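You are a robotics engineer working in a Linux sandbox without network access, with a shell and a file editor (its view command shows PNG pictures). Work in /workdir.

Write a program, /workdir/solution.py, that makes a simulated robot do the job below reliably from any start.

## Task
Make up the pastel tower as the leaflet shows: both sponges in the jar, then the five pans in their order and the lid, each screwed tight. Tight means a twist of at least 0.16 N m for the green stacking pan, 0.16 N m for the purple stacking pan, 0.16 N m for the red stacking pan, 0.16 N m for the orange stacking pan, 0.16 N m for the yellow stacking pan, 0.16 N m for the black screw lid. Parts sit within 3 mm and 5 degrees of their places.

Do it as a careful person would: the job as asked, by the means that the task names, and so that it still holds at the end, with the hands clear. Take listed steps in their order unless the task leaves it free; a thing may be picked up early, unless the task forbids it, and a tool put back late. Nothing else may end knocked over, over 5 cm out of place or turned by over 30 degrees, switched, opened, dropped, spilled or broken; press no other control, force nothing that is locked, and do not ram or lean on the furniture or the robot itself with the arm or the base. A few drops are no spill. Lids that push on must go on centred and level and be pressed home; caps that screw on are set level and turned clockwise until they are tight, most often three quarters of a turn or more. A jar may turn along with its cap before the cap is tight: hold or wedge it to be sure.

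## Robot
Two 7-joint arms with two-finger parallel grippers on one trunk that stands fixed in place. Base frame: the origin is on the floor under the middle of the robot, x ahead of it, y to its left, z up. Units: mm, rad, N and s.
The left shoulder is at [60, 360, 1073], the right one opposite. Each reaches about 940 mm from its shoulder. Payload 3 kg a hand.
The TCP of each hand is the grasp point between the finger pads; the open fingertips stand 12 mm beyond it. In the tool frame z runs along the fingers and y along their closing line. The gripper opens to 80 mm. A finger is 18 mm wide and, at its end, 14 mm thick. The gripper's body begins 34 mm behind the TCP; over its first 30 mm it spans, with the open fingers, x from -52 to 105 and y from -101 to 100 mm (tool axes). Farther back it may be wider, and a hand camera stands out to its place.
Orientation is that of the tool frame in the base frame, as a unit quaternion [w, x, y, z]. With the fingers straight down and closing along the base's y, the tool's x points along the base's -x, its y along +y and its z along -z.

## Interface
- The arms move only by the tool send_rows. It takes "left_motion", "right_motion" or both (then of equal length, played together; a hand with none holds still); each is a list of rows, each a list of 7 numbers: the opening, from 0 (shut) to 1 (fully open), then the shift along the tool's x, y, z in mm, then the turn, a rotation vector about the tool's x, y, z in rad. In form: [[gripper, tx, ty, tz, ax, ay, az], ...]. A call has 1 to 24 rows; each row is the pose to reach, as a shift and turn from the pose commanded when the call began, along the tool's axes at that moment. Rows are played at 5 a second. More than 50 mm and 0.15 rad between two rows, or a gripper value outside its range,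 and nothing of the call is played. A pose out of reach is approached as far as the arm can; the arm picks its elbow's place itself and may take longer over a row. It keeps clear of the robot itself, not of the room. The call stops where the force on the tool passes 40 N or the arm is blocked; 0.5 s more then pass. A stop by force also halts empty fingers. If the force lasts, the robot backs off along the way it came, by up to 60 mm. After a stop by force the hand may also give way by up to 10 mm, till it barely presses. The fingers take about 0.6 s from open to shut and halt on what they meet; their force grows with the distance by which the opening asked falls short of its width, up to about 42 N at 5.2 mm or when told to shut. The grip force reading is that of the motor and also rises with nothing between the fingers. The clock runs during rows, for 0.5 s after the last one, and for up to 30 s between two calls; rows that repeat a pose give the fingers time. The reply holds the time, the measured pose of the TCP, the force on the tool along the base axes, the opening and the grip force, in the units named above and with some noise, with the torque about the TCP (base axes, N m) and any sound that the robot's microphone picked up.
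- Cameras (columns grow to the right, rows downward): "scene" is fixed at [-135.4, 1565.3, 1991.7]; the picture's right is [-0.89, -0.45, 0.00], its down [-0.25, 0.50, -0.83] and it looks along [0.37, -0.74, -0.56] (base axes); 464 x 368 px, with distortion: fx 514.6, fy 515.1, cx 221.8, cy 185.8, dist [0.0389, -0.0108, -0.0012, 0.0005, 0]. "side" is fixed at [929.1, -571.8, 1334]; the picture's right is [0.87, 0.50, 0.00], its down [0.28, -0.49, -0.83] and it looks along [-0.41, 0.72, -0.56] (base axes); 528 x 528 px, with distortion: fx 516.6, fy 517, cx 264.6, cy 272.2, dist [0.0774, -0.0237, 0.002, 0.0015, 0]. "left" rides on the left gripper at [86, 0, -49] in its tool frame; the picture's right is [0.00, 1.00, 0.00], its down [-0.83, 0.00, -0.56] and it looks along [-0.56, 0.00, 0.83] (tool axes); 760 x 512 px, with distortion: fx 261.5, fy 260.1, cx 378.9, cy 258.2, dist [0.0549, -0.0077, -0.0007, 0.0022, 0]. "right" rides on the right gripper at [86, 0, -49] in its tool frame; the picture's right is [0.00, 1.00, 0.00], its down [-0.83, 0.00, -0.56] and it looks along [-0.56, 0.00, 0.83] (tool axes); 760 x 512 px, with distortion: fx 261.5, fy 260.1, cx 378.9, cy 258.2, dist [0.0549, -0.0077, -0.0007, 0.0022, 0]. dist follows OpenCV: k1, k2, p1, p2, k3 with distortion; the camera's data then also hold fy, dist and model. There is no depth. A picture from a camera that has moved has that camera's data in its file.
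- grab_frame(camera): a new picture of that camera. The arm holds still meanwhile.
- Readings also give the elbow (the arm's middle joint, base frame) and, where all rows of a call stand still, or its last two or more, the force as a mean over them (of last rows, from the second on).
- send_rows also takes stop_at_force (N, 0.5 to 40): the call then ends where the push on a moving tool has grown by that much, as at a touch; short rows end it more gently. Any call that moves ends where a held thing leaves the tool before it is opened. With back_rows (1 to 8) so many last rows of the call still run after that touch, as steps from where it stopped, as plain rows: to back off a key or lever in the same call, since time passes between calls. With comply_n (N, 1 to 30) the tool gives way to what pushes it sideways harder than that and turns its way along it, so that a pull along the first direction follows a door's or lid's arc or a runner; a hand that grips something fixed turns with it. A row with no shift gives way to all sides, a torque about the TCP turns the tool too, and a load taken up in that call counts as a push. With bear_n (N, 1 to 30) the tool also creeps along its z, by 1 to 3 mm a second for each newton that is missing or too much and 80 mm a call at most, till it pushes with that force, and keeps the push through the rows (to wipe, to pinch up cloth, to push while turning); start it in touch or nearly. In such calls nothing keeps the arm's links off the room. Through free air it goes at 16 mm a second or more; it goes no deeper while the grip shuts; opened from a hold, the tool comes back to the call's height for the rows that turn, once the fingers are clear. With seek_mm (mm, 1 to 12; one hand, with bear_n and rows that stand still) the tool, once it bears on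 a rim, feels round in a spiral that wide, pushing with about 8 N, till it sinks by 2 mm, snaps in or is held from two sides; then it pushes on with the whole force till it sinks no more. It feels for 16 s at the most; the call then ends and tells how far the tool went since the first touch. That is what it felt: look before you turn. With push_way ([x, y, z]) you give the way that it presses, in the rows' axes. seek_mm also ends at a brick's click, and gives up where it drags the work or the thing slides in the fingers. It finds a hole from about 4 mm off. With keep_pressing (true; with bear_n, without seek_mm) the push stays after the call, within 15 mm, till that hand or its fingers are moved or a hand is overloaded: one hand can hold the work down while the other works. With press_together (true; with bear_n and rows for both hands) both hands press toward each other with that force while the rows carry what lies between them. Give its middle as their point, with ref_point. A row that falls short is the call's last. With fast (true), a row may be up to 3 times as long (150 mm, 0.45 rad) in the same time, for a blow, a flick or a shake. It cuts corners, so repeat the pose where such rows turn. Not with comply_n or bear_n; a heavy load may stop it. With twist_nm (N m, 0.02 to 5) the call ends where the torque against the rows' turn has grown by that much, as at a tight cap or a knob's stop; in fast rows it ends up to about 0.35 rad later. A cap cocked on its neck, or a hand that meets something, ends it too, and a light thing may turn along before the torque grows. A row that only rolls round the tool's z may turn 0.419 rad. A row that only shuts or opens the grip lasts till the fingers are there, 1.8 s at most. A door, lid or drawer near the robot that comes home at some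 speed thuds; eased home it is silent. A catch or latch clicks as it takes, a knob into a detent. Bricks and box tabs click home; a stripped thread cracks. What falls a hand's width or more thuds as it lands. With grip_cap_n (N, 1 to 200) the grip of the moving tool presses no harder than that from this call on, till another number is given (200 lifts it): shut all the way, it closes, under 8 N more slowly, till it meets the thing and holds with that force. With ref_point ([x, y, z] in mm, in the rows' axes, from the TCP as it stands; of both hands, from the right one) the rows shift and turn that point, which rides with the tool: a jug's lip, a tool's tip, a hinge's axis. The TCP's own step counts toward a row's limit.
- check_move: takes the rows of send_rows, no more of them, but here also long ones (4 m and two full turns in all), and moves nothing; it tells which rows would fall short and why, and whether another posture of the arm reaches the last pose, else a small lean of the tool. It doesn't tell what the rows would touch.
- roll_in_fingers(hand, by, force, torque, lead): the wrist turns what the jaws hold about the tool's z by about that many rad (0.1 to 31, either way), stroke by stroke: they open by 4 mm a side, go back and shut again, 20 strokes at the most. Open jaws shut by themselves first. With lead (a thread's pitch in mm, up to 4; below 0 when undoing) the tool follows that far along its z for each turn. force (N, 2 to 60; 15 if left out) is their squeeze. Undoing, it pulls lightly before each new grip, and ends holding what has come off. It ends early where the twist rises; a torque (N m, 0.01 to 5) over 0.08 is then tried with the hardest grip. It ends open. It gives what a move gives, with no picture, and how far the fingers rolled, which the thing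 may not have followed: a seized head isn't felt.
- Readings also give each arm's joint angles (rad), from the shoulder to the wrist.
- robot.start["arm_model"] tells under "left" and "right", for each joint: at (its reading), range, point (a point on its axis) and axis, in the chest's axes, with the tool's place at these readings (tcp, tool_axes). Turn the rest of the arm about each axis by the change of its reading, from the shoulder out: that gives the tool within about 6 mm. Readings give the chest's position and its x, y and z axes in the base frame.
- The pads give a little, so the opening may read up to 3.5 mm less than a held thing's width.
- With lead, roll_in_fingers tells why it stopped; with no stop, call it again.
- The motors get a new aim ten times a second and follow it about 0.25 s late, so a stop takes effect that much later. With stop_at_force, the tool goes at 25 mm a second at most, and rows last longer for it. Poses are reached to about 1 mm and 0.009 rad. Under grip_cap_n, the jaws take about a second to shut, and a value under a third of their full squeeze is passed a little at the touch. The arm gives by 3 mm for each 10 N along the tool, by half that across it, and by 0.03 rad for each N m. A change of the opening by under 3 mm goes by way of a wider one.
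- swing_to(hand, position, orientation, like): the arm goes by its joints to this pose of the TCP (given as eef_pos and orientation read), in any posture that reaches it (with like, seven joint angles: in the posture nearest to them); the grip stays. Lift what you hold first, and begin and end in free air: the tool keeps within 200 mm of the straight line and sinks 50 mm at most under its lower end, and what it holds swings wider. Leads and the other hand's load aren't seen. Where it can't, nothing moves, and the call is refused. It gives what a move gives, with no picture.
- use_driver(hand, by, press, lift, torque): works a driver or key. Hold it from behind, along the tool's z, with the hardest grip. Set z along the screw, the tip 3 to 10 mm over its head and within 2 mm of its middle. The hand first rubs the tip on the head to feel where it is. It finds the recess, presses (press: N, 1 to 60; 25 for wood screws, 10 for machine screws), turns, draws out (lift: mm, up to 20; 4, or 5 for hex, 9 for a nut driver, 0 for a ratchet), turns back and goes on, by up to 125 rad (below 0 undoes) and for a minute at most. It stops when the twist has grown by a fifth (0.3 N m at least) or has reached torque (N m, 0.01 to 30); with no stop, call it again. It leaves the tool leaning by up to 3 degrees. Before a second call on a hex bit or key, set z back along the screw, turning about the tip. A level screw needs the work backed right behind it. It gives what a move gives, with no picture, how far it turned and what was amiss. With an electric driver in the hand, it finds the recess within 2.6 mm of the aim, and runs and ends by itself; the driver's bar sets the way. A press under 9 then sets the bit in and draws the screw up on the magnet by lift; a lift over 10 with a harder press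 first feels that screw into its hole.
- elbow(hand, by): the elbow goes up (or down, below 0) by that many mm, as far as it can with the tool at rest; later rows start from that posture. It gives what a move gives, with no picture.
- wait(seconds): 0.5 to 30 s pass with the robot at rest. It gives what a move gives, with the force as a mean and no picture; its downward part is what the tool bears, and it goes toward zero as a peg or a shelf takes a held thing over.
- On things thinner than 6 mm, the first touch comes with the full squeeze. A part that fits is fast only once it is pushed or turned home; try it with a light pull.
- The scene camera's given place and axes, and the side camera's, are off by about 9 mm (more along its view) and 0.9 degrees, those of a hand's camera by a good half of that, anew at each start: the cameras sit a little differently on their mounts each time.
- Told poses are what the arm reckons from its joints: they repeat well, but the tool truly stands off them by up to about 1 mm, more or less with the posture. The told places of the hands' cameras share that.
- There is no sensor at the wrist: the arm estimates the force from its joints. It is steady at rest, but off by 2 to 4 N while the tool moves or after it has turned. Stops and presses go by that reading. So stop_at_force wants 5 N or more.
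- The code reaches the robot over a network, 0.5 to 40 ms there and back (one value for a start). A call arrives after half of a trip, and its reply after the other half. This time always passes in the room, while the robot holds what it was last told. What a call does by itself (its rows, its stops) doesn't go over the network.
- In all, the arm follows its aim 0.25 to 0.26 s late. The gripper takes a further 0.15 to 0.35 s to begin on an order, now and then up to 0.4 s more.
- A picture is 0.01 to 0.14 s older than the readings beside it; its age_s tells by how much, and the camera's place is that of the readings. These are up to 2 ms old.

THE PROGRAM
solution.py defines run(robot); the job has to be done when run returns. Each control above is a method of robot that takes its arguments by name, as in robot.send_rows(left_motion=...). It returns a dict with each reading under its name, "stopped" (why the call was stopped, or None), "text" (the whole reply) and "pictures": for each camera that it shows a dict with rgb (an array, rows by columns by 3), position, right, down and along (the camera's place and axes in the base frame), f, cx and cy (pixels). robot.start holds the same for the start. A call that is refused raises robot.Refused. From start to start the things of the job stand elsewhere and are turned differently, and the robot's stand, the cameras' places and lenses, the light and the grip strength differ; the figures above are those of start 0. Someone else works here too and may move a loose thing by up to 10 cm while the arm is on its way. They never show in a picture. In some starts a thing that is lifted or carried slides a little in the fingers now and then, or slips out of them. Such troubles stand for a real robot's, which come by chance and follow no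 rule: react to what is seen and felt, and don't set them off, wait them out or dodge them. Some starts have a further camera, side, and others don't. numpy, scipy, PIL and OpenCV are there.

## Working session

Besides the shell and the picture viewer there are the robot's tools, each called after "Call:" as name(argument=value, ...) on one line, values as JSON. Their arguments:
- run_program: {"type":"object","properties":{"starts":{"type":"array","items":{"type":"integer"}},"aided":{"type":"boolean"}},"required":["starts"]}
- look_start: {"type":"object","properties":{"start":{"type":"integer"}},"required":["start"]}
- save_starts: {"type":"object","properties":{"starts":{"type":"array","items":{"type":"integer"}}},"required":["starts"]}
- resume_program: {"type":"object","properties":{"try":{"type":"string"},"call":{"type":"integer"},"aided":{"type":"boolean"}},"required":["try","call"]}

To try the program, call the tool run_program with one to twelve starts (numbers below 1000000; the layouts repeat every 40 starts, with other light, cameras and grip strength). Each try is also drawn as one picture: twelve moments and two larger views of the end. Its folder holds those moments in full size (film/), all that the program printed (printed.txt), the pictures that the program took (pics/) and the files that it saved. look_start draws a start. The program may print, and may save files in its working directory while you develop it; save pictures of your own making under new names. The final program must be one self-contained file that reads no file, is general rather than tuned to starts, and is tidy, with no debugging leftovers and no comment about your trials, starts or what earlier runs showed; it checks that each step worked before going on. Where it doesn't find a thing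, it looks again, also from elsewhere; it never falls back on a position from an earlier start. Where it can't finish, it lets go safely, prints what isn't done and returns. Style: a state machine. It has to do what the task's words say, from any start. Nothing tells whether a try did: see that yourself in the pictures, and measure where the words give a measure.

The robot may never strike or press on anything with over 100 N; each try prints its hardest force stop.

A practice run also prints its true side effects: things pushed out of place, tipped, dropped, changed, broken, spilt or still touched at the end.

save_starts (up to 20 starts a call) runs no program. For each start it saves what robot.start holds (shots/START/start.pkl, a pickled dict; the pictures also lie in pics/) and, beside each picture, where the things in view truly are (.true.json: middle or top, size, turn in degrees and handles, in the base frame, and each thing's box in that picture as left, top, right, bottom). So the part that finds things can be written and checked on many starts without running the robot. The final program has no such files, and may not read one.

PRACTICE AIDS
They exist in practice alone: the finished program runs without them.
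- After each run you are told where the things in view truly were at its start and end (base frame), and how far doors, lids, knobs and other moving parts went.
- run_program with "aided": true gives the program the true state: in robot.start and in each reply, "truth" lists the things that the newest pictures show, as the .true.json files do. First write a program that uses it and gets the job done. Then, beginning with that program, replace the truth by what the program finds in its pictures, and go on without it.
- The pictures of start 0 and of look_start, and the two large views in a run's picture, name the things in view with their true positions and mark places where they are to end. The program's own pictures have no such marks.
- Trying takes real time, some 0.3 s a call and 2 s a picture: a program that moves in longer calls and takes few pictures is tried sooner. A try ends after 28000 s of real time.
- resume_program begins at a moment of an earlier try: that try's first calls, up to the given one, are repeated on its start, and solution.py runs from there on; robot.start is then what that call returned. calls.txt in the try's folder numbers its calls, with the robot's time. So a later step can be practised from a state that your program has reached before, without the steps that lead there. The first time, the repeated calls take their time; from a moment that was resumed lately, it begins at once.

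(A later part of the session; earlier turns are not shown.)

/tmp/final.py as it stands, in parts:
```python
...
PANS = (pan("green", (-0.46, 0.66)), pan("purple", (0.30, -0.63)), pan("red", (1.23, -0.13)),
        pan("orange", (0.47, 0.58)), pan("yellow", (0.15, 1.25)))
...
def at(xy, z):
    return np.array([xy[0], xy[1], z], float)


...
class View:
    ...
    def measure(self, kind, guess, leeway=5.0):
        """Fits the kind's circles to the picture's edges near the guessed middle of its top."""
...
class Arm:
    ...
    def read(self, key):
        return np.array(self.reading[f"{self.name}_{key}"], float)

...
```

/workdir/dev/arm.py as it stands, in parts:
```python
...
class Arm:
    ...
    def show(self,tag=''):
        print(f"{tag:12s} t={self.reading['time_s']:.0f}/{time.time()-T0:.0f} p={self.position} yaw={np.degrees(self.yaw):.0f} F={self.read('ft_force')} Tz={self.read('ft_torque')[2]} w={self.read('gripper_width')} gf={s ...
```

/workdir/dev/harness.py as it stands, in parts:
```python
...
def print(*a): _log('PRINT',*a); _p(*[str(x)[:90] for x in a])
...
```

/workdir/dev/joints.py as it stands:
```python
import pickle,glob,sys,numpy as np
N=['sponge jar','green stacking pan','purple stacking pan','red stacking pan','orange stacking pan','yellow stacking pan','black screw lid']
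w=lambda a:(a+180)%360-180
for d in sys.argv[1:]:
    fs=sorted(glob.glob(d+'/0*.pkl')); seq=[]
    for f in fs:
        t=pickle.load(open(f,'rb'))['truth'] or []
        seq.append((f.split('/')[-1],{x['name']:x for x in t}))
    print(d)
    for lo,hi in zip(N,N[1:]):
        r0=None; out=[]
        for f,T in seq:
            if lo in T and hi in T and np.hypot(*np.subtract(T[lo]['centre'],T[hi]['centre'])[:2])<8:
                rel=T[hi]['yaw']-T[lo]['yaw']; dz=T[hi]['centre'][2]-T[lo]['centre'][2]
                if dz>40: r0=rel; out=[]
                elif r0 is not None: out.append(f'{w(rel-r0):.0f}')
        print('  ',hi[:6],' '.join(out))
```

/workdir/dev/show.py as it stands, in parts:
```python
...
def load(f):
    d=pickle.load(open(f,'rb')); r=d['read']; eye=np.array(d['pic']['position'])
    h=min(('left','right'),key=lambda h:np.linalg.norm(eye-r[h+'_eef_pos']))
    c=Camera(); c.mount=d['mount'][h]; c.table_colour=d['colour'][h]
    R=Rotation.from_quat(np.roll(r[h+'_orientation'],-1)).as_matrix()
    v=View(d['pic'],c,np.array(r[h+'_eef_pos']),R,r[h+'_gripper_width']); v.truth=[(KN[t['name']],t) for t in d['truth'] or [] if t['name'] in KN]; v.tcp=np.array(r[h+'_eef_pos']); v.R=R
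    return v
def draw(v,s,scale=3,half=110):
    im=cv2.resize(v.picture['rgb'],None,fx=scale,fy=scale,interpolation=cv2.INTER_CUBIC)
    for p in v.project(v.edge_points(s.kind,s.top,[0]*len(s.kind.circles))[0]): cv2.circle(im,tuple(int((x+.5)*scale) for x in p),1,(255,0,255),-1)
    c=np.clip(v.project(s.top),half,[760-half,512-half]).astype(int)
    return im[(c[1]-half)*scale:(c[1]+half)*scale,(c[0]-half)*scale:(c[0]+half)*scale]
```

Call:
run_program(starts=[11,0,27], aided=true)

```text
start 11: the program ran to its end; ended at 743 s after 417 calls; force stops 0; side effects: none; picture: runs/019_start11/film.png
truly, at the start (base frame, mm): sponge jar middle [563.0, 152.0, 757.0], turned 99.0 degrees; round tinting sponge middle [698.0, -153.0, 747.0], turned 23.0 degrees; round tinting sponge middle [625.0, 45.0, 747.0], turned -44.0 degrees; green stacking pan middle [722.0, -62.0, 750.0], turned 89.0 degrees; purple stacking pan middle [667.0, 139.0, 750.0], turned 6.0 degrees; red stacking pan middle [618.0, -215.0, 750.0], turned 64.0 degrees; orange stacking pan middle [724.0, 294.0, 750.0], turned 15.0 degrees; yellow stacking pan middle [615.0, -46.0, 750.0], turned -172.0 degrees; black screw lid middle [805.0, -90.0, 746.0], turned -172.0 degrees; small petal middle [592.0, 400.0, 772.0], turned 0.0 degrees; small petal middle [592.0, 450.0, 772.0], turned 0.0 degrees; small petal middle [592.0, 500.0, 772.0], turned 0.0 degrees; crepe leaf middle [714.0, 415.0, 770.0], turned 0.0 degrees; petal drying bar middle [578.0, 500.0, 750.0], turned -90.0 degrees; crepe leaf middle [714.0, 485.0, 770.0], turned 0.0 degrees; small petal middle [592.0, 550.0, 772.0], turned 0.0 degrees
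truly, at the end (base frame, mm): sponge jar middle [561.0, 57.0, 757.0], turned 78.0 degrees; round tinting sponge middle [560.0, 57.0, 751.0], turned 1.0 degrees; round tinting sponge middle [560.0, 58.0, 765.0], turned -66.0 degrees; green stacking pan middle [561.0, 57.0, 778.0], turned 69.0 degrees; purple stacking pan middle [561.0, 57.0, 792.0], turned 102.0 degrees; red stacking pan middle [561.0, 57.0, 806.0], turned -36.0 degrees; orange stacking pan middle [561.0, 57.0, 820.0], turned -53.0 degrees; yellow stacking pan middle [561.0, 57.0, 834.0], turned 13.0 degrees; black screw lid middle [561.0, 57.0, 845.0], turned 139.0 degrees; small petal middle [592.0, 450.0, 772.0], turned 0.0 degrees; small petal middle [592.0, 500.0, 772.0], turned 0.0 degrees; small petal middle [592.0, 400.0, 772.0], turned 0.0 degrees; small petal middle [592.0, 550.0, 772.0], turned 0.0 degrees; petal drying bar middle [578.0, 500.0, 750.0], turned -90.0 degrees; small petal middle [592.0, 600.0, 772.0], turned 0.0 degrees; crepe leaf middle [714.0, 485.0, 770.0], turned 0.0 degrees
The lid has slid in the fingers; it is taken afresh.
The tower is made up.
calls 417 real 1026

start 0: the program ran to its end; ended at 718 s after 413 calls; force stops 0; side effects: none; picture: runs/019_start0/film.png
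truly, at the start (base frame, mm): sponge jar middle [683.0, -200.0, 757.0], turned -109.0 degrees; round tinting sponge middle [517.0, 8.0, 747.0], turned 89.0 degrees; round tinting sponge middle [772.0, 138.0, 747.0], turned 65.0 degrees; green stacking pan middle [797.0, -71.0, 750.0], turned -74.0 degrees; purple stacking pan middle [647.0, 72.0, 750.0], turned -175.0 degrees; red stacking pan middle [580.0, -143.0, 750.0], turned -175.0 degrees; orange stacking pan middle [668.0, 272.0, 750.0], turned 48.0 degrees; yellow stacking pan middle [571.0, 201.0, 750.0], turned 46.0 degrees; black screw lid middle [709.0, -69.0, 746.0], turned 31.0 degrees; small petal middle [542.0, 450.0, 772.0], turned 0.0 degrees; crepe leaf middle [664.0, 465.0, 770.0], turned 0.0 degrees; small petal middle [542.0, 500.0, 772.0], turned 0.0 degrees; crepe leaf middle [664.0, 535.0, 770.0], turned 0.0 degrees; petal drying bar middle [638.0, 500.0, 750.0], turned -90.0 degrees; small petal middle [542.0, 550.0, 772.0], turned 0.0 degrees; petal drying bar middle [528.0, 550.0, 750.0], turned -90.0 degrees
truly, at the end (base frame, mm): sponge jar middle [591.0, -39.0, 757.0], turned 123.0 degrees; round tinting sponge middle [591.0, -40.0, 765.0], turned -40.0 degrees; round tinting sponge middle [590.0, -38.0, 751.0], turned -65.0 degrees; green stacking pan middle [591.0, -39.0, 778.0], turned -121.0 degrees; purple stacking pan middle [591.0, -39.0, 792.0], turned 173.0 degrees; red stacking pan middle [591.0, -39.0, 806.0], turned -7.0 degrees; orange stacking pan middle [591.0, -39.0, 820.0], turned -27.0 degrees; yellow stacking pan middle [591.0, -39.0, 834.0], turned 140.0 degrees; black screw lid middle [591.0, -39.0, 845.0], turned -67.0 degrees; small petal middle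 [542.0, 450.0, 772.0], turned 0.0 degrees; small petal middle [542.0, 500.0, 772.0], turned 0.0 degrees; small petal middle [542.0, 550.0, 772.0], turned 0.0 degrees; small petal middle [542.0, 600.0, 772.0], turned 0.0 degrees; petal drying bar middle [528.0, 550.0, 750.0], turned -90.0 degrees; small petal middle [542.0, 650.0, 772.0], turned 0.0 degrees; crepe leaf middle [664.0, 465.0, 770.0], turned 0.0 degrees
The lid has slid in the fingers; it is taken afresh.
The tower is made up.
calls 413 real 989

start 27: the program ran to its end; ended at 990 s after 531 calls; force stops 0; side effects: none; picture: runs/019_start27/film.png
truly, at the start (base frame, mm): sponge jar middle [740.0, 105.0, 757.0], turned 32.0 degrees; round tinting sponge middle [619.0, 23.0, 747.0], turned -68.0 degrees; round tinting sponge middle [732.0, -62.0, 747.0], turned 178.0 degrees; green stacking pan middle [707.0, -220.0, 750.0], turned -79.0 degrees; purple stacking pan middle [643.0, -51.0, 750.0], turned -104.0 degrees; red stacking pan middle [612.0, -209.0, 750.0], turned 106.0 degrees; orange stacking pan middle [797.0, 276.0, 750.0], turned 52.0 degrees; yellow stacking pan middle [860.0, 10.0, 750.0], turned 161.0 degrees; black screw lid middle [817.0, -80.0, 746.0], turned -52.0 degrees; small petal middle [642.0, 400.0, 772.0], turned 0.0 degrees; small petal middle [642.0, 450.0, 772.0], turned 0.0 degrees; small petal middle [642.0, 500.0, 772.0], turned 0.0 degrees; crepe leaf middle [764.0, 415.0, 770.0], turned 0.0 degrees; petal drying bar middle [628.0, 500.0, 750.0], turned -90.0 degrees; crepe leaf middle [764.0, 485.0, 770.0], turned 0.0 degrees; small petal middle [642.0, 550.0, 772.0], turned 0.0 degrees
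truly, at the end (base frame, mm): sponge jar middle [752.0, -35.0, 757.0], turned 33.0 degrees; round tinting sponge middle [753.0, -33.0, 765.0], turned -73.0 degrees; round tinting sponge middle [752.0, -33.0, 751.0], turned 168.0 degrees; green stacking pan middle [752.0, -35.0, 780.0], turned -77.0 degrees; purple stacking pan middle [643.0, -51.0, 750.0], turned -104.0 degrees; red stacking pan middle [612.0, -209.0, 750.0], turned 106.0 degrees; orange stacking pan middle [797.0, 276.0, 750.0], turned 52.0 degrees; yellow stacking pan middle [691.0, 250.0, 750.0], turned 161.0 degrees; black screw lid middle [796.0, -140.0, 746.0], turned -53.0 degrees; small petal middle [642.0, 450.0, 772.0], turned 0.0 degrees; small petal middle [642.0, 400.0, 772.0], turned 0.0 degrees; small petal middle [642.0, 500.0, 772.0], turned 0.0 degrees; small petal middle [642.0, 550.0, 772.0], turned 0.0 degrees; petal drying bar middle [628.0, 500.0, 750.0], turned -90.0 degrees; small petal middle [642.0, 600.0, 772.0], turned 0.0 degrees; crepe leaf middle [764.0, 415.0, 770.0], turned 0.0 degrees
Setback in bring: the tower is not where it was
Setback in pick: the green pan is not where it was
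Setback in pick: the green pan is not where it was
Setback in pick: the green pan is not where it was
Setback in pick: the green pan is not where it was
Setback in pick: the green pan is not where it was
Setback in pick: the green pan is not where it was
Setback in pick: the green pan is not where it was
Setback in pick: the green pan is not where it was
Setback in pick: the green pan is not where it was
Setback in pick: the green pan is not where it was
Setback in pick: the green pan is not where it was
Setback in pick: the green pan is not where it was
Setback in pick: the green pan is not where it was
Setback in pick: the green pan is not where it was
Setback in pick: the green pan is not where it was
Not done: green pan, purple pan, red pan, orange pan, yellow pan, lid.
calls 531 real 1326
```

```bash
cd /workdir && python dev/joints.py runs/019_start11 runs/019_start0; grep -n "^==\|SETBACK\|PRINT" runs/019_start27/log.txt | head -60
```

```text
runs/019_start11
   green  -180 7 7 7 7 7 7 7 7 7 6 5 5 5 5 5 4 3 3 3 3 4 0 0 0 0 0 0 0 0 -1 -1 -1
   purple 139 8 8 8 8 9 7 6 6 6 6 7 5 5 5 5 5 0 0 0 0 0 0 0 0 1 1 1
   red st -178 7 6 6 6 6 5 4 4 4 4 4 0 0 0 0 0 0 0 0 0 0 -1
   orange 62 5 5 5 5 5 1 1 1 1 1 1 1 1 1 0 1
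   yellow 175 -1 -1 -1 -1 -1 -1 -1 -1 -1 0 0
   black  178 -1 -1
runs/019_start0
   green  179 7 7 7 7 7 7 7 7 7 6 7 7 7 7 6 6 6 6 6 6 0 0 0 0 0 0 0 0 0 1 0
   purple 122 6 6 6 6 6 6 6 6 6 6 6 6 6 6 6 0 0 0 0 0 0 0 0 0 0 0
   red st -180 6 6 6 6 7 7 7 7 7 7 1 1 1 1 1 1 1 1 1 0 0
   orange 128 5 5 5 5 5 -1 -1 -1 -1 -1 -1 -1 -1 -1 -1 0
   yellow 128 0 0 0 0 0 0 0 0 0 0 0
   black  134 5 0
1:== survey done=0 rt=0 
22:== calibrate done=0 rt=70 
43:== choose done=0 rt=119 
44:== pick done=0 rt=119 left yellow pan [860.5  11. ] yaw-201 tilt0.62 room15.5
55:== put_down done=0 rt=138 
61:== choose done=0 rt=154 
62:== pick done=0 rt=154 right lid [816.7 -79.8] yaw189 tilt0.2 room25.7
74:== put_down done=0 rt=168 
80:== choose done=0 rt=178 
81:== pick done=0 rt=178 left jar [739.8 104.8] yaw-1 tilt0.0 room41.7
93:== put_down done=0 rt=194 
99:== choose done=0 rt=206 
100:== pick done=0 rt=207 right sponge [732.  -62.7] yaw4 tilt0.0 room33.3
114:== bring done=0 rt=224 
121:== drop_sponge done=0 rt=234 
125:== count_sponges done=0 rt=240 
134:== choose done=1 rt=252 
135:== pick done=1 rt=253 left sponge [618.6  23.2] yaw-20 tilt0.0 room16.3
148:== bring done=1 rt=273 
154:== drop_sponge done=1 rt=281 
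158:== count_sponges done=1 rt=287 
168:== choose done=2 rt=299 
169:== pick done=2 rt=300 right green pan [ 707.3 -219.2] yaw113 tilt0.0 room21.4
181:== bring done=2 rt=318 
188:== seat done=2 rt=330 
191:== bring done=2 rt=335 
195:!! SETBACK the tower is not where it was
196:PRINT Setback in bring: the tower is not where it was
197:== recover done=2 rt=340 
199:== put_down done=2 rt=341 
205:== search done=2 rt=353 
226:== calibrate done=2 rt=404 
227:== choose done=2 rt=404 
228:== pick done=2 rt=404 right green pan [768.7 -27.4] yaw117 tilt0.0 room27.5
234:!! SETBACK the green pan is not where it was
235:PRINT Setback in pick: the green pan is not where it was
236:== recover done=2 rt=420 
238:== search done=2 rt=421 
259:== calibrate done=2 rt=475 
260:== choose done=2 rt=475 
261:== pick done=2 rt=475 right green pan [768.7 -27.5] yaw117 tilt0.0 room27.5
267:!! SETBACK the green pan is not where it was
268:PRINT Setback in pick: the green pan is not where it was
269:== recover done=2 rt=490 
271:== search done=2 rt=491 
292:== calibrate done=2 rt=545 
293:== choose done=2 rt=545 
294:== pick done=2 rt=546 right green pan [769.  -27.4] yaw117 tilt0.0 room27.1
300:!! SETBACK the green pan is not where it was
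301:PRINT Setback in pick: the green pan is not where it was
302:== recover done=2 rt=560 
304:== search done=2 rt=562 
325:== calibrate done=2 rt=613 
326:== choose done=2 rt=613 
327:== pick done=2 rt=614 right green pan [769.4 -27.4] yaw117 tilt0.0 room26.7
333:!! SETBACK the green pan is not where it was
334:PRINT Setback in pick: the green pan is not where it was
335:== recover done=2 rt=628 
337:== search done=2 rt=629 
358:== calibrate done=2 rt=678 
```

```bash
cd /workdir && cat dev/joints.py; grep "^==\|heights\|SETBACK\|PRINT" runs/019_start0/log.txt
```

```text
import pickle,glob,sys,numpy as np
N=['sponge jar','green stacking pan','purple stacking pan','red stacking pan','orange stacking pan','yellow stacking pan','black screw lid']
w=lambda a:(a+180)%360-180
for d in sys.argv[1:]:
    fs=sorted(glob.glob(d+'/0*.pkl')); seq=[]
    for f in fs:
        t=pickle.load(open(f,'rb'))['truth'] or []
        seq.append((f.split('/')[-1],{x['name']:x for x in t}))
    print(d)
    for lo,hi in zip(N,N[1:]):
        r0=None; out=[]
        for f,T in seq:
            if lo in T and hi in T and np.hypot(*np.subtract(T[lo]['centre'],T[hi]['centre'])[:2])<8:
                rel=T[hi]['yaw']-T[lo]['yaw']; dz=T[hi]['centre'][2]-T[lo]['centre'][2]
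                if dz>40: r0=rel; out=[]
                elif r0 is not None: out.append(f'{w(rel-r0):.0f}')
        print('  ',hi[:6],' '.join(out))
== survey done=0 rt=0 
== calibrate done=0 rt=64 
== choose done=0 rt=112 
== pick done=0 rt=112 right jar [ 681.9 -200.7] yaw3 tilt0.0 room38.7
== put_down done=0 rt=131 
== choose done=0 rt=147 
== pick done=0 rt=147 left sponge [772.1 136.4] yaw3 tilt0.0 room37.4
== bring done=0 rt=161 
== drop_sponge done=0 rt=171 
== count_sponges done=0 rt=174 
== choose done=1 rt=183 
== pick done=1 rt=183 left sponge [517.7   7.2] yaw-0 tilt0.0 room19.0
== bring done=1 rt=192 
== drop_sponge done=1 rt=200 
== count_sponges done=1 rt=204 
== choose done=2 rt=214 
== pick done=2 rt=214 right green pan [795.6 -72.9] yaw27 tilt0.0 room22.5
== bring done=2 rt=233 
== seat done=2 rt=244 
== bring done=2 rt=249 
== seat done=2 rt=259 
== tighten done=2 rt=287 
     heights [0.7, 0.3, -0.2, -0.6, -0.5]
== choose done=3 rt=348 
== pick done=3 rt=348 left purple pan [645.6  70.2] yaw11 tilt0.0 room14.7
== bring done=3 rt=364 
== seat done=3 rt=376 
== tighten done=3 rt=405 
     heights [0.5, -0.1, -0.4, -0.4, -0.3]
== choose done=4 rt=461 
== pick done=4 rt=462 right red pan [ 578.8 -142.8] yaw106 tilt0.0 room24.9
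== bring done=4 rt=481 
== seat done=4 rt=491 
== tighten done=4 rt=523 
     heights [0.8, 0.3, -0.4, -0.4, -0.5]
== choose done=5 rt=580 
== pick done=5 rt=580 left orange pan [667.8 269.9] yaw3 tilt0.0 room33.9
== bring done=5 rt=596 
== seat done=5 rt=607 
== tighten done=5 rt=634 
     heights [0.6, 0.3, -0.5, -0.4, -0.3]
== choose done=6 rt=679 
== pick done=6 rt=679 left yellow pan [571.3 200.8] yaw3 tilt0.0 room49.0
== bring done=6 rt=693 
== seat done=6 rt=703 
== tighten done=6 rt=730 
     heights [0.5, 0.4, -0.4, -0.5, -0.3]
== choose done=7 rt=787 
== pick done=7 rt=787 right lid [707.6 -69.7] yaw116 tilt0.0 room25.1
== bring done=7 rt=802 
PRINT The lid has slid in the fingers; it is taken afresh.
== put_down done=7 rt=809 
== choose done=7 rt=826 
== pick done=7 rt=826 left lid [631.5 115.3] yaw-3 tilt0.0 room23.6
== bring done=7 rt=846 
== seat done=7 rt=858 
== tighten done=7 rt=887 
     heights [0.9, 0.4, 0.0, 0.0, 0.0]
     heights [0.0, 0.2, 0.2, 0.1, 0.1]
== choose done=8 rt=984 
== finish done=8 rt=984 
== recover done=8 rt=984 
PRINT The tower is made up.
PRINT calls 413 real 989
```

```bash
cd /workdir && sed -n 169,235p runs/019_start27/log.txt | cut -c1-260
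```

```text
== pick done=2 rt=300 right green pan [ 707.3 -219.2] yaw113 tilt0.0 room21.4
  132 l t232.0 n3 [659.4 100.9 930.2] y-19 F[-1.1  0.2 -1.2] Tz-0.1 w0.0 g21.2 q[0.4 0.5 0.  0.1]  
  133 l t234.4 n0 [ 399.6  450.2 1030.1] y-0 F[-0.6  0.2  0.5] Tz-0.08 w0.0 g21.1 q[-0.3 -0.6 -0.  -0.3]  
  134 r t237.3 n0 [ 706.9 -218.7  929.3] y113 F[-0.7 -2.9 -3.7] Tz-0.36 w0.0 g27.0 q[ 0.2  0.5  0.  -1.7]  
  135 r t238.8 n5 [ 707.9 -219.3  804.1] y112 F[ 0.8 -1.3 -2.7] Tz-0.44 w79.9 g0.0 q[ 0.2  0.7  0.  -1.7]  
  136 look gre [707.0, -220.0, 750.0] y-79 t0
     fit green pan 707.04 -219.51 759.7 swell 0.07 sup 1.00
  137 r t240.4 n4 [ 707.1 -219.5  779.3] y112 F[-0.2 -1.5 -2.4] Tz-0.32 w69.9 g0.1 q[ 0.2  0.8  0.  -1.7]  
  138 r t242.7 n9 [ 706.8 -219.8  754.8] y112 F[2.1 0.  0.1] Tz0.14 w69.9 g0.0 q[ 0.2  0.8  0.  -1.7]  
  139 r t244.5 n2 [ 706.8 -219.8  754.9] y112 F[ 2.1  0.5 -0.2] Tz0.13 w54.8 g39.2 q[ 0.2  0.8  0.  -1.7]  
  140 look gre [707.0, -220.0, 750.0] y-79 t0
     fit green pan 707.07 -219.55 759.7 swell 0.01 sup 1.00
== bring done=2 rt=318 
  141 r t249.6 n22 [659.2 101.2 839.3] y115 F[ 0.7 -0.9 -0.8] Tz-0.05 w54.8 g39.5 q[ 0.6  0.9  0.1 -1.3]  
  142 r t250.4 n1 [659.1 101.2 840.3] y115 F[ 0.7 -1.3 -1.1] Tz-0.08 w54.8 g38.7 q[ 0.6  0.9  0.1 -1.3]  
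  143 look jar [660.0, 100.0, 757.0] y33 t0 | spo [660.0, 101.0, 765.0] y-68 t0 | spo [658.0, 100.0, 751.0] y178 t0 | gre [659.0, 101.0, 835.0] y-77 t0
     fit jar 660.97 100.34 774.0 swell -0.03 sup 0.84
     fit green pan 659.55 101.11 845.1 swell -0.16 sup 1.00
  144 r t252.0 n5 [661.3 100.2 792.7] y115 F[-0.9 -0.8 -0.3] Tz0.04 w54.8 g39.0 q[ 0.6  1.   0.1 -1.3]  
== seat done=2 rt=330 
  145 r t254.2 n8 [662.2 100.6 785.5] y115 F[-0.3 -0.1  5.1] Tz0.04 w54.8 g39.2 q[ 0.6  1.   0.1 -1.3]  
  146 r t255.0 n1 [661.9 100.  795.6] y115 F[ 2.9  1.1 -0.9] Tz-0.15 w54.8 g38.6 q[ 0.6  1.   0.1 -1.3]  
== bring done=2 rt=335 
  147 r t257.0 n7 [660.6 100.3 841.3] y115 F[ 1.7 -0.9 -1.9] Tz-0.16 w54.8 g39.0 q[ 0.6  0.9  0.1 -1.3]  
  148 look jar [661.0, 100.0, 813.0] y33 t0 | spo [662.0, 102.0, 821.0] y-73 t0 | spo [661.0, 101.0, 807.0] y168 t0 | gre [660.0, 100.0, 836.0] y-77 t0
     fit jar 656.05 107.92 774.0 swell -1.07 sup 0.19
!! SETBACK the tower is not where it was
PRINT Setback in bring: the tower is not where it was
== recover done=2 rt=340 
  149 r t258.1 n1 [660.3 100.1 851.2] y115 F[ 2.7  0.2 -2.3] Tz-0.14 w54.8 g38.4 q[ 0.6  0.9  0.1 -1.3]  
== put_down done=2 rt=341 
  150 r t262.1 n17 [750.7 -34.7 784.9] y115 F[ 2.4 -0.6  5.5] Tz-0.08 w54.8 g39.3 q[ 0.4  1.1  0.  -1.5]  
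  151 look jar [751.0, -35.0, 757.0] y33 t0 | spo [752.0, -33.0, 765.0] y-74 t0 | spo [751.0, -33.0, 751.0] y167 t0 | gre [751.0, -35.0, 780.0] y-77 t0
  152 r t263.4 n20 [750.4 -35.2 785.1] y115 F[-0.4  0.6  0.5] Tz-0.08 w54.8 g39.2 q[ 0.4  1.1  0.  -1.5] stopped in row 3 (right hand): touch 
  153 r t264.7 n2 [749.1 -35.8 784.9] y115 F[ 0.1  0.5 -0.4] Tz-0.15 w67.0 g0.2 q[ 0.4  1.1  0.  -1.5]  
  154 r t265.7 n2 [749.8 -35.4 829.6] y115 F[ 0.  -0.2  1.7] Tz-0.14 w67.0 g0.0 q[ 0.4  1.   0.  -1.5]  
== search done=2 rt=353 
  155 r t266.8 n3 [750.  -35.7 929.3] y115 F[ 1.3 -0.4  0.1] Tz0.06 w67.0 g0.2 q[ 0.4  0.8  0.1 -1.5]  
  156 r t269.9 n0 [ 519.7 -240.  1090.1] y-0 F[-1.2  2.5  4.6] Tz0.33 w67.0 g0.1 q[ 0.3 -0.  -0.1  0.2]  
  157 r t271.2 n4 [ 520.1 -239.9 1090. ] y0 F[-0.8  0.6  3.1] Tz0.23 w0.0 g22.0 q[ 0.3 -0.  -0.1  0.2]  
  158 look 
  159 r t273.2 n7 [ 640.6 -200.4 1090.1] y-28 F[-1.6  2.6  4.7] Tz0.39 w79.9 g0.0 q[ 0.3  0.4 -0.1  0.6]  
  160 look red [612.0, -209.0, 750.0] y106 t0
  161 r t276.0 n11 [ 540.   -20.  1060.6] y28 F[-0.3  0.2  2.5] Tz0.1 w79.9 g0.0 q[0.5 0.3 0.1 0.1]  
  162 look 
  163 r t278.6 n10 [ 501.1 -329.8 1040.3] y12 F[-1.9  0.4  3.4] Tz0.12 w79.9 g0.1 q[ 0.2 -0.1 -0.1 -0.1]  
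  164 look 
  165 r t285.4 n0 [ 400.6 -449.8 1030.1] y0 F[-2.4  2.   0.8] Tz0.25 w79.9 g0.1 q[-0.2 -0.6 -0.  -0.3]  
  166 l t287.5 n0 [ 519.9  239.8 1089.8] y-0 F[-1.4  2.4 -1.4] Tz-0.11 w0.0 g20.9 q[ 0.2 -0.   0.   0.2]  
  167 l t288.9 n4 [ 519.8  240.1 1089.8] y-0 F[-1.5  1.8 -1.3] Tz-0.14 w0.0 g20.5 q[ 0.2 -0.   0.   0.2]  
  168 look 
  169 l t290.8 n7 [ 640.4  200.2 1089.7] y29 F[-2.   1.2  0.1] Tz-0.16 w79.7 g0.1 q[ 0.2  0.4 -0.1  0.6]  
  170 look 
  171 l t293.6 n11 [ 540.5   20.  1059.2] y-29 F[-1.4  1.6  0.9] Tz-0.1 w79.7 g0.1 q[0.5 0.3 0.1 0.1]  
  172 look 
  173 l t296.2 n10 [ 498.6  329.7 1040.1] y-12 F[ 0.2 -0.4 -0.3] Tz-0.05 w79.7 g0.1 q[ 0.2 -0.1 -0.1 -0.1]  
  174 look 
== calibrate done=2 rt=404 
== choose done=2 rt=404 
== pick done=2 rt=404 right green pan [768.7 -27.4] yaw117 tilt0.0 room27.5
  175 l t307.1 n0 [ 399.7  450.5 1030. ] y-0 F[1.5 0.6 0.4] Tz-0.09 w79.7 g0.0 q[-0.2 -0.6 -0.  -0.3]  
  176 r t311.4 n0 [768.9 -27.5 930. ] y117 F[0.3 0.4 0.7] Tz-0.06 w79.9 g0.1 q[ 0.4  1.   0.  -1.6]  
  177 r t313.0 n5 [768.  -27.4 802.5] y117 F[-0.5 -0.1  0.8] Tz-0.11 w79.9 g0.1 q[ 0.4  1.1  0.1 -1.6]  
  178 look jar [749.0, -36.0, 757.0] y33 t0 | spo [750.0, -34.0, 765.0] y-74 t0 | spo [750.0, -34.0, 751.0] y167 t0 | gre [749.0, -36.0, 780.0] y-77 t0
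     fit green pan 773.55 -34.13 759.7 swell -0.85 sup 0.00
!! SETBACK the green pan is not where it was
PRINT Setback in pick: the green pan is not where it was
```

```bash
cd /workdir && cat dev/show.py; ls runs/019_start27/*.pkl | head -40; grep -n "" runs/019_start0/log.txt | sed -n '/pick done=2/,/tighten done=2/p' | cut -c1-220
```

```text
import sys,pickle,numpy as np,cv2
sys.path.insert(0,'/workdir/dev')
src=''.join(open('/workdir/src/'+f).read() for f in ('a_head.py','b_vision.py','c_arm.py','d_room.py'))
exec(src)
KN={'sponge jar':JAR,'round tinting sponge':SPONGE,'black screw lid':LID,**{k.name.split()[0]+' stacking pan':k for k in PANS}}
def load(f):
    d=pickle.load(open(f,'rb')); r=d['read']; eye=np.array(d['pic']['position'])
    h=min(('left','right'),key=lambda h:np.linalg.norm(eye-r[h+'_eef_pos']))
    c=Camera(); c.mount=d['mount'][h]; c.table_colour=d['colour'][h]
    R=Rotation.from_quat(np.roll(r[h+'_orientation'],-1)).as_matrix()
    v=View(d['pic'],c,np.array(r[h+'_eef_pos']),R,r[h+'_gripper_width']); v.truth=[(KN[t['name']],t) for t in d['truth'] or [] if t['name'] in KN]; v.tcp=np.array(r[h+'_eef_pos']); v.R=R
    return v
def draw(v,s,scale=3,half=110):
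    im=cv2.resize(v.picture['rgb'],None,fx=scale,fy=scale,interpolation=cv2.INTER_CUBIC)
    for p in v.project(v.edge_points(s.kind,s.top,[0]*len(s.kind.circles))[0]): cv2.circle(im,tuple(int((x+.5)*scale) for x in p),1,(255,0,255),-1)
    c=np.clip(v.project(s.top),half,[760-half,512-half]).astype(int)
    return im[(c[1]-half)*scale:(c[1]+half)*scale,(c[0]-half)*scale:(c[0]+half)*scale]
runs/019_start27/0004_survey.pkl
runs/019_start27/0006_survey.pkl
runs/019_start27/0008_survey.pkl
runs/019_start27/0010_survey.pkl
runs/019_start27/0014_survey.pkl
runs/019_start27/0016_survey.pkl
runs/019_start27/0018_survey.pkl
runs/019_start27/0020_survey.pkl
runs/019_start27/0023_calibrate.pkl
runs/019_start27/0026_calibrate.pkl
runs/019_start27/0028_calibrate.pkl
runs/019_start27/0033_calibrate.pkl
runs/019_start27/0036_calibrate.pkl
runs/019_start27/0038_calibrate.pkl
runs/019_start27/0042_pick.pkl
runs/019_start27/0049_put_down.pkl
runs/019_start27/0057_pick.pkl
runs/019_start27/0064_put_down.pkl
runs/019_start27/0072_pick.pkl
runs/019_start27/0079_put_down.pkl
runs/019_start27/0087_pick.pkl
runs/019_start27/0093_pick.pkl
runs/019_start27/0095_bring.pkl
runs/019_start27/0102_count_sponges.pkl
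runs/019_start27/0112_pick.pkl
runs/019_start27/0117_pick.pkl
runs/019_start27/0119_bring.pkl
runs/019_start27/0125_count_sponges.pkl
runs/019_start27/0136_pick.pkl
runs/019_start27/0140_pick.pkl
runs/019_start27/0143_bring.pkl
runs/019_start27/0148_bring.pkl
runs/019_start27/0151_put_down.pkl
runs/019_start27/0158_search.pkl
runs/019_start27/0160_search.pkl
runs/019_start27/0162_search.pkl
runs/019_start27/0164_search.pkl
runs/019_start27/0168_search.pkl
runs/019_start27/0170_search.pkl
runs/019_start27/0172_search.pkl
133:== pick done=2 rt=214 right green pan [795.6 -72.9] yaw27 tilt0.0 room22.5
134:  104 l t168.1 n3 [589.9 -31.1 931. ] y-1 F[-0.7  0.1 -0.4] Tz0.04 w0.0 g29.1 q[ 0.6  0.5 -0.   0.6]  
135:  105 l t170.4 n0 [ 399.5  450.2 1030.5] y-0 F[-0.3  0.5  1. ] Tz-0.01 w0.0 g28.8 q[-0.2 -0.6 -0.  -0.3]  
136:  106 r t174.2 n0 [795.8 -72.9 929.9] y27 F[-0.3 -0.6 -0.7] Tz0.01 w65.5 g0.1 q[ 0.4  1.   0.  -0.1]  
137:  107 r t175.7 n5 [795.4 -72.3 803.2] y27 F[ 0.2 -0.1 -1.2] Tz-0.19 w80.0 g0.1 q[ 0.4  1.2  0.  -0.1]  
138:  108 look gre [797.0, -71.0, 750.0] y-74 t0
139:     fit green pan 796.91 -71.09 759.7 swell -0.21 sup 1.00
140:  109 r t177.1 n4 [796.8 -70.9 779.6] y27 F[-0.9 -0.5 -0.3] Tz0.15 w69.9 g0.1 q[ 0.4  1.2  0.  -0.1]  
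141:  110 r t179.4 n9 [796.8 -71.1 755.1] y27 F[-0.7  1.9  0. ] Tz-0.21 w69.9 g0.1 q[ 0.4  1.3  0.  -0.1]  
142:  111 r t181.2 n2 [796.8 -71.2 755.1] y27 F[-0.4  2.4  0.1] Tz-0.21 w54.1 g42.5 q[ 0.4  1.3  0.  -0.1]  
143:  112 look gre [797.0, -71.0, 750.0] y-74 t0
144:     fit green pan 795.63 -71.54 759.7 swell -0.96 sup 0.98
145:== bring done=2 rt=233 
146:  113 r t185.2 n17 [590.9 -32.3 841.1] y109 F[-0.5  0.5 -1.5] Tz-0.11 w54.1 g42.1 q[ 0.3  0.6  0.3 -1.2]  
147:  114 look jar [591.0, -31.0, 757.0] y-108 t0 | spo [591.0, -32.0, 765.0] y89 t0 | spo [592.0, -32.0, 751.0] y65 t0 | gre [591.0, -32.0, 836.0] y8 t0
148:     fit jar 591.52 -31.50 774.0 swell -0.15 sup 0.91
149:     fit green pan 591.50 -33.55 845.7 swell -0.92 sup 1.00
150:  115 r t186.9 n5 [590.4 -30.6 792.9] y109 F[-1.1  1.6 -1.9] Tz-0.02 w54.1 g42.1 q[ 0.3  0.7  0.3 -1.2]  
151:  116 r t188.0 n3 [591.2 -30.1 792.8] y109 F[-0.2  0.9 -1.4] Tz-0.02 w54.1 g41.8 q[ 0.3  0.7  0.3 -1.2]  
152:== seat done=2 rt=244 
153:  117 r t189.8 n8 [592.  -29.6 788.7] y109 F[-0.1  1.   0. ] Tz0.07 w54.1 g41.7 q[ 0.3  0.7  0.3 -1.2] stopped in row 7 (right hand): touch 
154:  118 r t190.5 n1 [591.6 -30.2 803.4] y109 F[-1.3 -0.3 -1.3] Tz-0.15 w54.1 g42.0 q[ 0.3  0.6  0.3 -1.2]  
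155:== bring done=2 rt=249 
156:  119 r t192.4 n7 [591.2 -30.7 840.7] y109 F[ 0.3  0.7 -0.8] Tz0.04 w54.1 g41.7 q[ 0.3  0.6  0.3 -1.2]  
157:  120 look jar [591.0, -31.0, 757.0] y-108 t0 | spo [591.0, -31.0, 765.0] y89 t0 | spo [592.0, -32.0, 751.0] y65 t0 | gre [591.0, -30.0, 835.0] y8 t0
158:     fit jar 591.48 -30.91 774.0 swell -0.09 sup 0.91
159:     fit green pan 591.62 -31.64 845.3 swell -0.91 sup 1.00
160:  121 r t194.1 n5 [590.8 -30.4 793.5] y109 F[ 0.3  0.9 -0.7] Tz-0.04 w54.1 g41.9 q[ 0.3  0.7  0.3 -1.2]  
161:  122 r t195.2 n3 [591.2 -29.1 793.7] y109 F[ 0.2 -0.2 -0.2] Tz-0.04 w54.1 g41.5 q[ 0.3  0.7  0.3 -1.2]  
162:  123 r t196.3 n3 [591.7 -30.2 792.5] y109 F[-0.5  0.6 -0.7] Tz-0.03 w54.1 g41.7 q[ 0.3  0.7  0.3 -1.2]  
163:== seat done=2 rt=259 
164:  124 r t198.6 n8 [592.  -30.  785.9] y109 F[ 0.6  0.6 -0.3] Tz0.17 w54.1 g41.7 q[ 0.3  0.7  0.3 -1.2] stopped in row 8 (right hand): touch 
165:  125 r t200.5 n7 [591.5 -30.3 785.9] y109 F[ 0.7 -0.3  7.2] Tz0.0 w54.1 g41.5 q[ 0.3  0.7  0.3 -1.2]  
166:  126 r t202.4 n7 [591.6 -30.2 785.9] y109 F[-0.1 -1.1  9. ] Tz0.03 w54.1 g41.8 q[ 0.3  0.7  0.3 -1.2]  
167:  127 r t205.3 n12 [591.4 -29.8 785.1] y18 F[ 1.3 -0.5 11.3] Tz-0.04 w54.1 g41.6 q[ 0.6  0.7 -0.   0.2]  
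168:  128 r t208.2 n12 [591.6 -29.4 784.5] y-74 F[ 2.6 -2.1 10.3] Tz-0.55 w54.1 g42.1 q[ 0.9  0.7 -0.3  1.6]  
169:  129 r t209.1 n2 [591.4 -29.5 784.6] y-74 F[ 3.  -1.8  6.4] Tz-0.52 w54.1 g41.7 q[ 0.9  0.7 -0.3  1.6]  
170:  130 r t210.4 n2 [590.4 -30.2 782.7] y-74 F[ 2.7 -1.9  4.8] Tz-0.43 w66.0 g0.0 q[ 0.9  0.7 -0.3  1.6]  
171:  131 r t211.4 n2 [591.1 -29.8 828.2] y-74 F[ 2.2 -1.   3.1] Tz-0.54 w66.0 g0.1 q[ 0.9  0.6 -0.4  1.6]  
172:== tighten done=2 rt=287 
```

```bash
cd /workdir && for s in 0 11; do grep -n "" runs/019_start$s/log.txt | sed -n '/pick done=7/,/seat done=7/p' | grep "look\|fit\|==" | cut -c1-250; echo; done; for s in 0 11 27; do grep -A1 "look" runs/019_start$s/log.txt >/dev/null; done; python - <<'E'
import re
for s in (0,11):
    L=open(f'/workdir/runs/019_start{s}/log.txt').read().split('\n')
    st=''
    for l in L:
        if l.startswith('=='): st=l.split()[1]
        if 'fit' in l and st in('pick','bring'): print(s,st,l.strip())
E
```

```text
424:== pick done=7 rt=787 right lid [707.6 -69.7] yaw116 tilt0.0 room25.1
429:  335 look lid [709.0, -69.0, 746.0] y31 t0
430:     fit lid 708.81 -69.13 753.0 swell -0.09 sup 0.77
436:  341 look lid [709.0, -69.0, 746.0] y31 t0
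437:     fit lid 709.20 -69.56 753.0 swell -0.71 sup 0.94
438:== bring done=7 rt=802 
440:  343 look jar [591.0, -35.0, 757.0] y-139 t0 | spo [592.0, -35.0, 765.0] y58 t0 | spo [591.0, -36.0, 751.0] y33 t0 | gre [591.0, -35.0, 778.0] y-23 t0 | pur [591.0, -35.0, 792.0] y-89 t0 | red [591.0, -35.0, 806.0] y92 t0 | ora [591.0, -35.0, 82
441:     fit yellow pan 591.05 -35.34 844.0 swell -0.05 sup 1.00
442:     fit lid 589.16 -34.74 908.3 swell 0.59 sup 0.54
444:== put_down done=7 rt=809 
446:  345 look lid [631.0, 115.0, 772.0] y31 t0
450:== choose done=7 rt=826 
451:== pick done=7 rt=826 left lid [631.5 115.3] yaw-3 tilt0.0 room23.6
456:  353 look lid [631.0, 115.0, 746.0] y31 t0
457:     fit lid 630.75 114.75 753.0 swell -0.15 sup 0.92
463:  359 look lid [631.0, 114.0, 747.0] y31 t0
464:     fit lid 630.45 113.81 753.0 swell -0.34 sup 0.94
465:== bring done=7 rt=846 
467:  361 look jar [591.0, -35.0, 757.0] y-139 t0 | spo [592.0, -35.0, 765.0] y58 t0 | spo [591.0, -36.0, 751.0] y33 t0 | gre [591.0, -35.0, 778.0] y-23 t0 | pur [591.0, -35.0, 792.0] y-89 t0 | red [591.0, -35.0, 806.0] y92 t0 | ora [591.0, -35.0, 82
468:     fit yellow pan 591.12 -35.75 844.0 swell 0.08 sup 1.00
469:     fit lid 592.93 -35.14 908.7 swell -0.21 sup 0.81
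473:== seat done=7 rt=858 

432:== pick done=7 rt=827 right lid [803.8 -91. ] yaw112 tilt0.0 room18.1
436:  344 look lid [805.0, -90.0, 746.0] y-172 t0
437:     fit lid 804.27 -90.94 753.0 swell 0.02 sup 0.77
443:  350 look lid [804.0, -91.0, 747.0] y-172 t0
444:     fit lid 803.63 -91.29 753.0 swell -0.12 sup 0.70
445:== bring done=7 rt=845 
448:  353 look jar [559.0, 59.0, 757.0] y132 t0 | spo [559.0, 58.0, 751.0] y56 t0 | spo [558.0, 59.0, 765.0] y-11 t0 | gre [559.0, 59.0, 778.0] y124 t0 | pur [559.0, 59.0, 792.0] y156 t0 | red [559.0, 59.0, 806.0] y19 t0 | ora [559.0, 59.0, 820.0] y2
449:     fit yellow pan 558.84 58.52 844.0 swell -0.12 sup 0.73
450:     fit lid 560.27 55.89 907.0 swell -0.95 sup 0.54
452:== put_down done=7 rt=857 
454:  355 look lid [630.0, -80.0, 766.0] y-166 t3
458:== choose done=7 rt=870 
459:== pick done=7 rt=870 right lid [630.3 -80. ] yaw118 tilt0.0 room49.0
461:  360 look lid [631.0, -81.0, 746.0] y-166 t0
462:     fit lid 630.68 -81.20 753.0 swell -0.03 sup 0.83
466:  364 look lid [630.0, -81.0, 747.0] y-166 t0
467:     fit lid 630.39 -81.14 753.0 swell -0.30 sup 0.89
468:== bring done=7 rt=880 
470:  366 look jar [559.0, 59.0, 757.0] y132 t0 | spo [559.0, 58.0, 751.0] y56 t0 | spo [558.0, 59.0, 765.0] y-11 t0 | gre [559.0, 59.0, 778.0] y124 t0 | pur [559.0, 59.0, 792.0] y156 t0 | red [559.0, 59.0, 806.0] y19 t0 | ora [559.0, 59.0, 820.0] y2
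471:     fit yellow pan 558.95 58.58 844.0 swell -0.14 sup 0.86
472:     fit lid 558.12 59.08 909.6 swell 0.61 sup 0.53
474:== seat done=7 rt=891 

0 pick fit jar 682.32 -200.37 774.0 swell -0.23 sup 0.80
0 pick fit sponge 771.94 136.94 754.0 swell -0.24 sup 0.83
0 pick fit sponge 771.49 136.74 754.0 swell -0.77 sup 0.88
0 bring fit jar 590.79 -31.63 774.0 swell -0.05 sup 0.91
0 bring fit sponge 590.48 -30.13 840.5 swell -1.27 sup 0.66
0 pick fit sponge 516.57 7.67 754.0 swell -0.45 sup 0.78
0 pick fit sponge 516.88 7.43 754.0 swell -0.72 sup 0.83
0 bring fit jar 590.98 -31.90 774.0 swell -0.06 sup 0.92
0 bring fit sponge 591.87 -31.40 840.2 swell -1.06 sup 0.75
0 pick fit green pan 796.91 -71.09 759.7 swell -0.21 sup 1.00
0 pick fit green pan 795.63 -71.54 759.7 swell -0.96 sup 0.98
0 bring fit jar 591.52 -31.50 774.0 swell -0.15 sup 0.91
0 bring fit green pan 591.50 -33.55 845.7 swell -0.92 sup 1.00
0 bring fit jar 591.48 -30.91 774.0 swell -0.09 sup 0.91
0 bring fit green pan 591.62 -31.64 845.3 swell -0.91 sup 1.00
0 pick fit purple pan 646.74 71.14 759.7 swell -0.08 sup 1.00
0 pick fit purple pan 646.24 71.13 759.7 swell -0.48 sup 1.00
0 bring fit green pan 590.38 -31.15 788.0 swell -0.08 sup 1.00
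0 bring fit purple pan 591.30 -30.80 860.3 swell -0.80 sup 1.00
0 pick fit red pan 579.95 -143.43 759.7 swell -0.22 sup 1.00
0 pick fit red pan 580.31 -145.11 759.7 swell -0.96 sup 0.98
0 bring fit purple pan 588.43 -32.39 802.0 swell -0.10 sup 1.00
0 bring fit red pan 589.44 -35.68 875.1 swell -0.75 sup 0.94
0 pick fit orange pan 667.53 271.02 759.7 swell 0.04 sup 1.00
0 pick fit orange pan 667.45 270.00 759.7 swell -0.32 sup 0.98
0 bring fit red pan 586.91 -31.44 816.0 swell 0.09 sup 0.84
0 bring fit orange pan 583.81 -30.92 887.8 swell -0.24 sup 0.98
0 pick fit yellow pan 570.66 200.01 759.7 swell 0.02 sup 1.00
0 pick fit yellow pan 570.04 199.44 759.7 swell -0.38 sup 1.00
0 bring fit orange pan 588.98 -33.88 830.0 swell 0.11 sup 0.97
0 bring fit yellow pan 587.83 -32.71 902.0 swell 0.05 sup 0.94
0 pick fit lid 708.81 -69.13 753.0 swell -0.09 sup 0.77
0 pick fit lid 709.20 -69.56 753.0 swell -0.71 sup 0.94
0 bring fit yellow pan 591.05 -35.34 844.0 swell -0.05 sup 1.00
0 bring fit lid 589.16 -34.74 908.3 swell 0.59 sup 0.54
0 pick fit lid 630.75 114.75 753.0 swell -0.15 sup 0.92
0 pick fit lid 630.45 113.81 753.0 swell -0.34 sup 0.94
0 bring fit yellow pan 591.12 -35.75 844.0 swell 0.08 sup 1.00
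0 bring fit lid 592.93 -35.14 908.7 swell -0.21 sup 0.81
11 pick fit jar 562.45 151.89 774.0 swell -0.12 sup 0.87
11 pick fit sponge 698.29 -153.71 754.0 swell 0.02 sup 0.88
11 pick fit sponge 698.01 -153.28 754.0 swell -0.65 sup 0.87
11 bring fit jar 559.77 69.31 774.0 swell 0.03 sup 0.85
11 bring fit sponge 559.70 69.24 839.5 swell -1.01 sup 0.78
11 pick fit sponge 626.23 45.83 754.0 swell -0.24 sup 0.78
11 pick fit sponge 626.96 45.54 754.0 swell -0.50 sup 0.69
11 bring fit jar 561.13 70.05 774.0 swell 0.03 sup 0.91
11 bring fit sponge 561.35 69.05 839.5 swell -0.92 sup 0.83
11 pick fit green pan 722.43 -62.83 759.7 swell -0.26 sup 1.00
11 pick fit green pan 722.85 -63.55 759.7 swell -0.34 sup 0.98
11 bring fit jar 560.77 68.93 774.0 swell -0.11 sup 0.77
11 bring fit green pan 561.93 69.68 845.4 swell -0.69 sup 1.00
11 pick fit purple pan 667.47 139.21 759.7 swell -0.04 sup 1.00
11 pick fit purple pan 666.93 138.91 759.7 swell -0.37 sup 0.98
11 bring fit green pan 560.62 69.10 788.0 swell 0.02 sup 1.00
11 bring fit purple pan 559.93 69.26 859.7 swell -0.04 sup 0.98
11 pick fit red pan 618.41 -215.56 759.7 swell -0.30 sup 1.00
11 pick fit red pan 618.32 -216.15 759.7 swell -0.47 sup 1.00
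11 bring fit purple pan 558.82 63.92 802.0 swell -0.22 sup 0.84
11 bring fit red pan 560.23 64.30 873.6 swell -0.75 sup 1.00
11 pick fit orange pan 724.13 294.72 759.7 swell 0.11 sup 1.00
11 pick fit orange pan 724.41 295.29 759.7 swell -0.07 sup 1.00
11 bring fit red pan 560.78 63.41 816.0 swell 0.03 sup 1.00
11 bring fit orange pan 560.67 62.97 887.9 swell -0.08 sup 0.98
11 pick fit yellow pan 615.04 -46.76 759.7 swell -0.20 sup 1.00
11 pick fit yellow pan 614.80 -47.00 759.7 swell -0.27 sup 1.00
11 bring fit orange pan 560.33 60.93 830.0 swell -0.06 sup 0.86
11 bring fit yellow pan 559.69 61.27 901.7 swell -0.43 sup 1.00
11 pick fit lid 804.27 -90.94 753.0 swell 0.02 sup 0.77
11 pick fit lid 803.63 -91.29 753.0 swell -0.12 sup 0.70
11 bring fit yellow pan 558.84 58.52 844.0 swell -0.12 sup 0.73
11 bring fit lid 560.27 55.89 907.0 swell -0.95 sup 0.54
11 pick fit lid 630.68 -81.20 753.0 swell -0.03 sup 0.83
11 pick fit lid 630.39 -81.14 753.0 swell -0.30 sup 0.89
11 bring fit yellow pan 558.95 58.58 844.0 swell -0.14 sup 0.86
11 bring fit lid 558.12 59.08 909.6 swell 0.61 sup 0.53
```

```bash
cd /workdir && python - <<'E'
exec(open('dev/show.py').read())
ims=[]
for f,k in (('runs/019_start0/0112_pick.pkl',PANS[0]),('runs/019_start27/0140_pick.pkl',PANS[0])):
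    v=load(f); t=[t for kk,t in v.truth if kk is k][0]
    s=v.measure(k,at(v.tcp,759.7),4.0); print(s.top,s.swell,t['centre'],v.camera.mount)
    ims.append(draw(v,s,3,110))
cv2.imwrite('v/a.png',np.hstack(ims)[...,::-1])
E
```

```text
[795.63522406 -71.53731255 759.7       ] -0.9558554897145985 [797.0, -71.0, 750.0] [-2.10172106e+00 -4.16788302e+00  1.82423169e+01  8.54095538e-03
  9.47253020e-04 -5.92189725e-03]
[ 707.07212347 -219.54772945  759.7       ] 0.010019431522809145 [707.0, -220.0, 750.0] [ 1.24823150e+00 -9.13200132e-01 -6.48439179e+00 -7.22523968e-03
 -4.92561233e-04 -3.56319903e-03]
```

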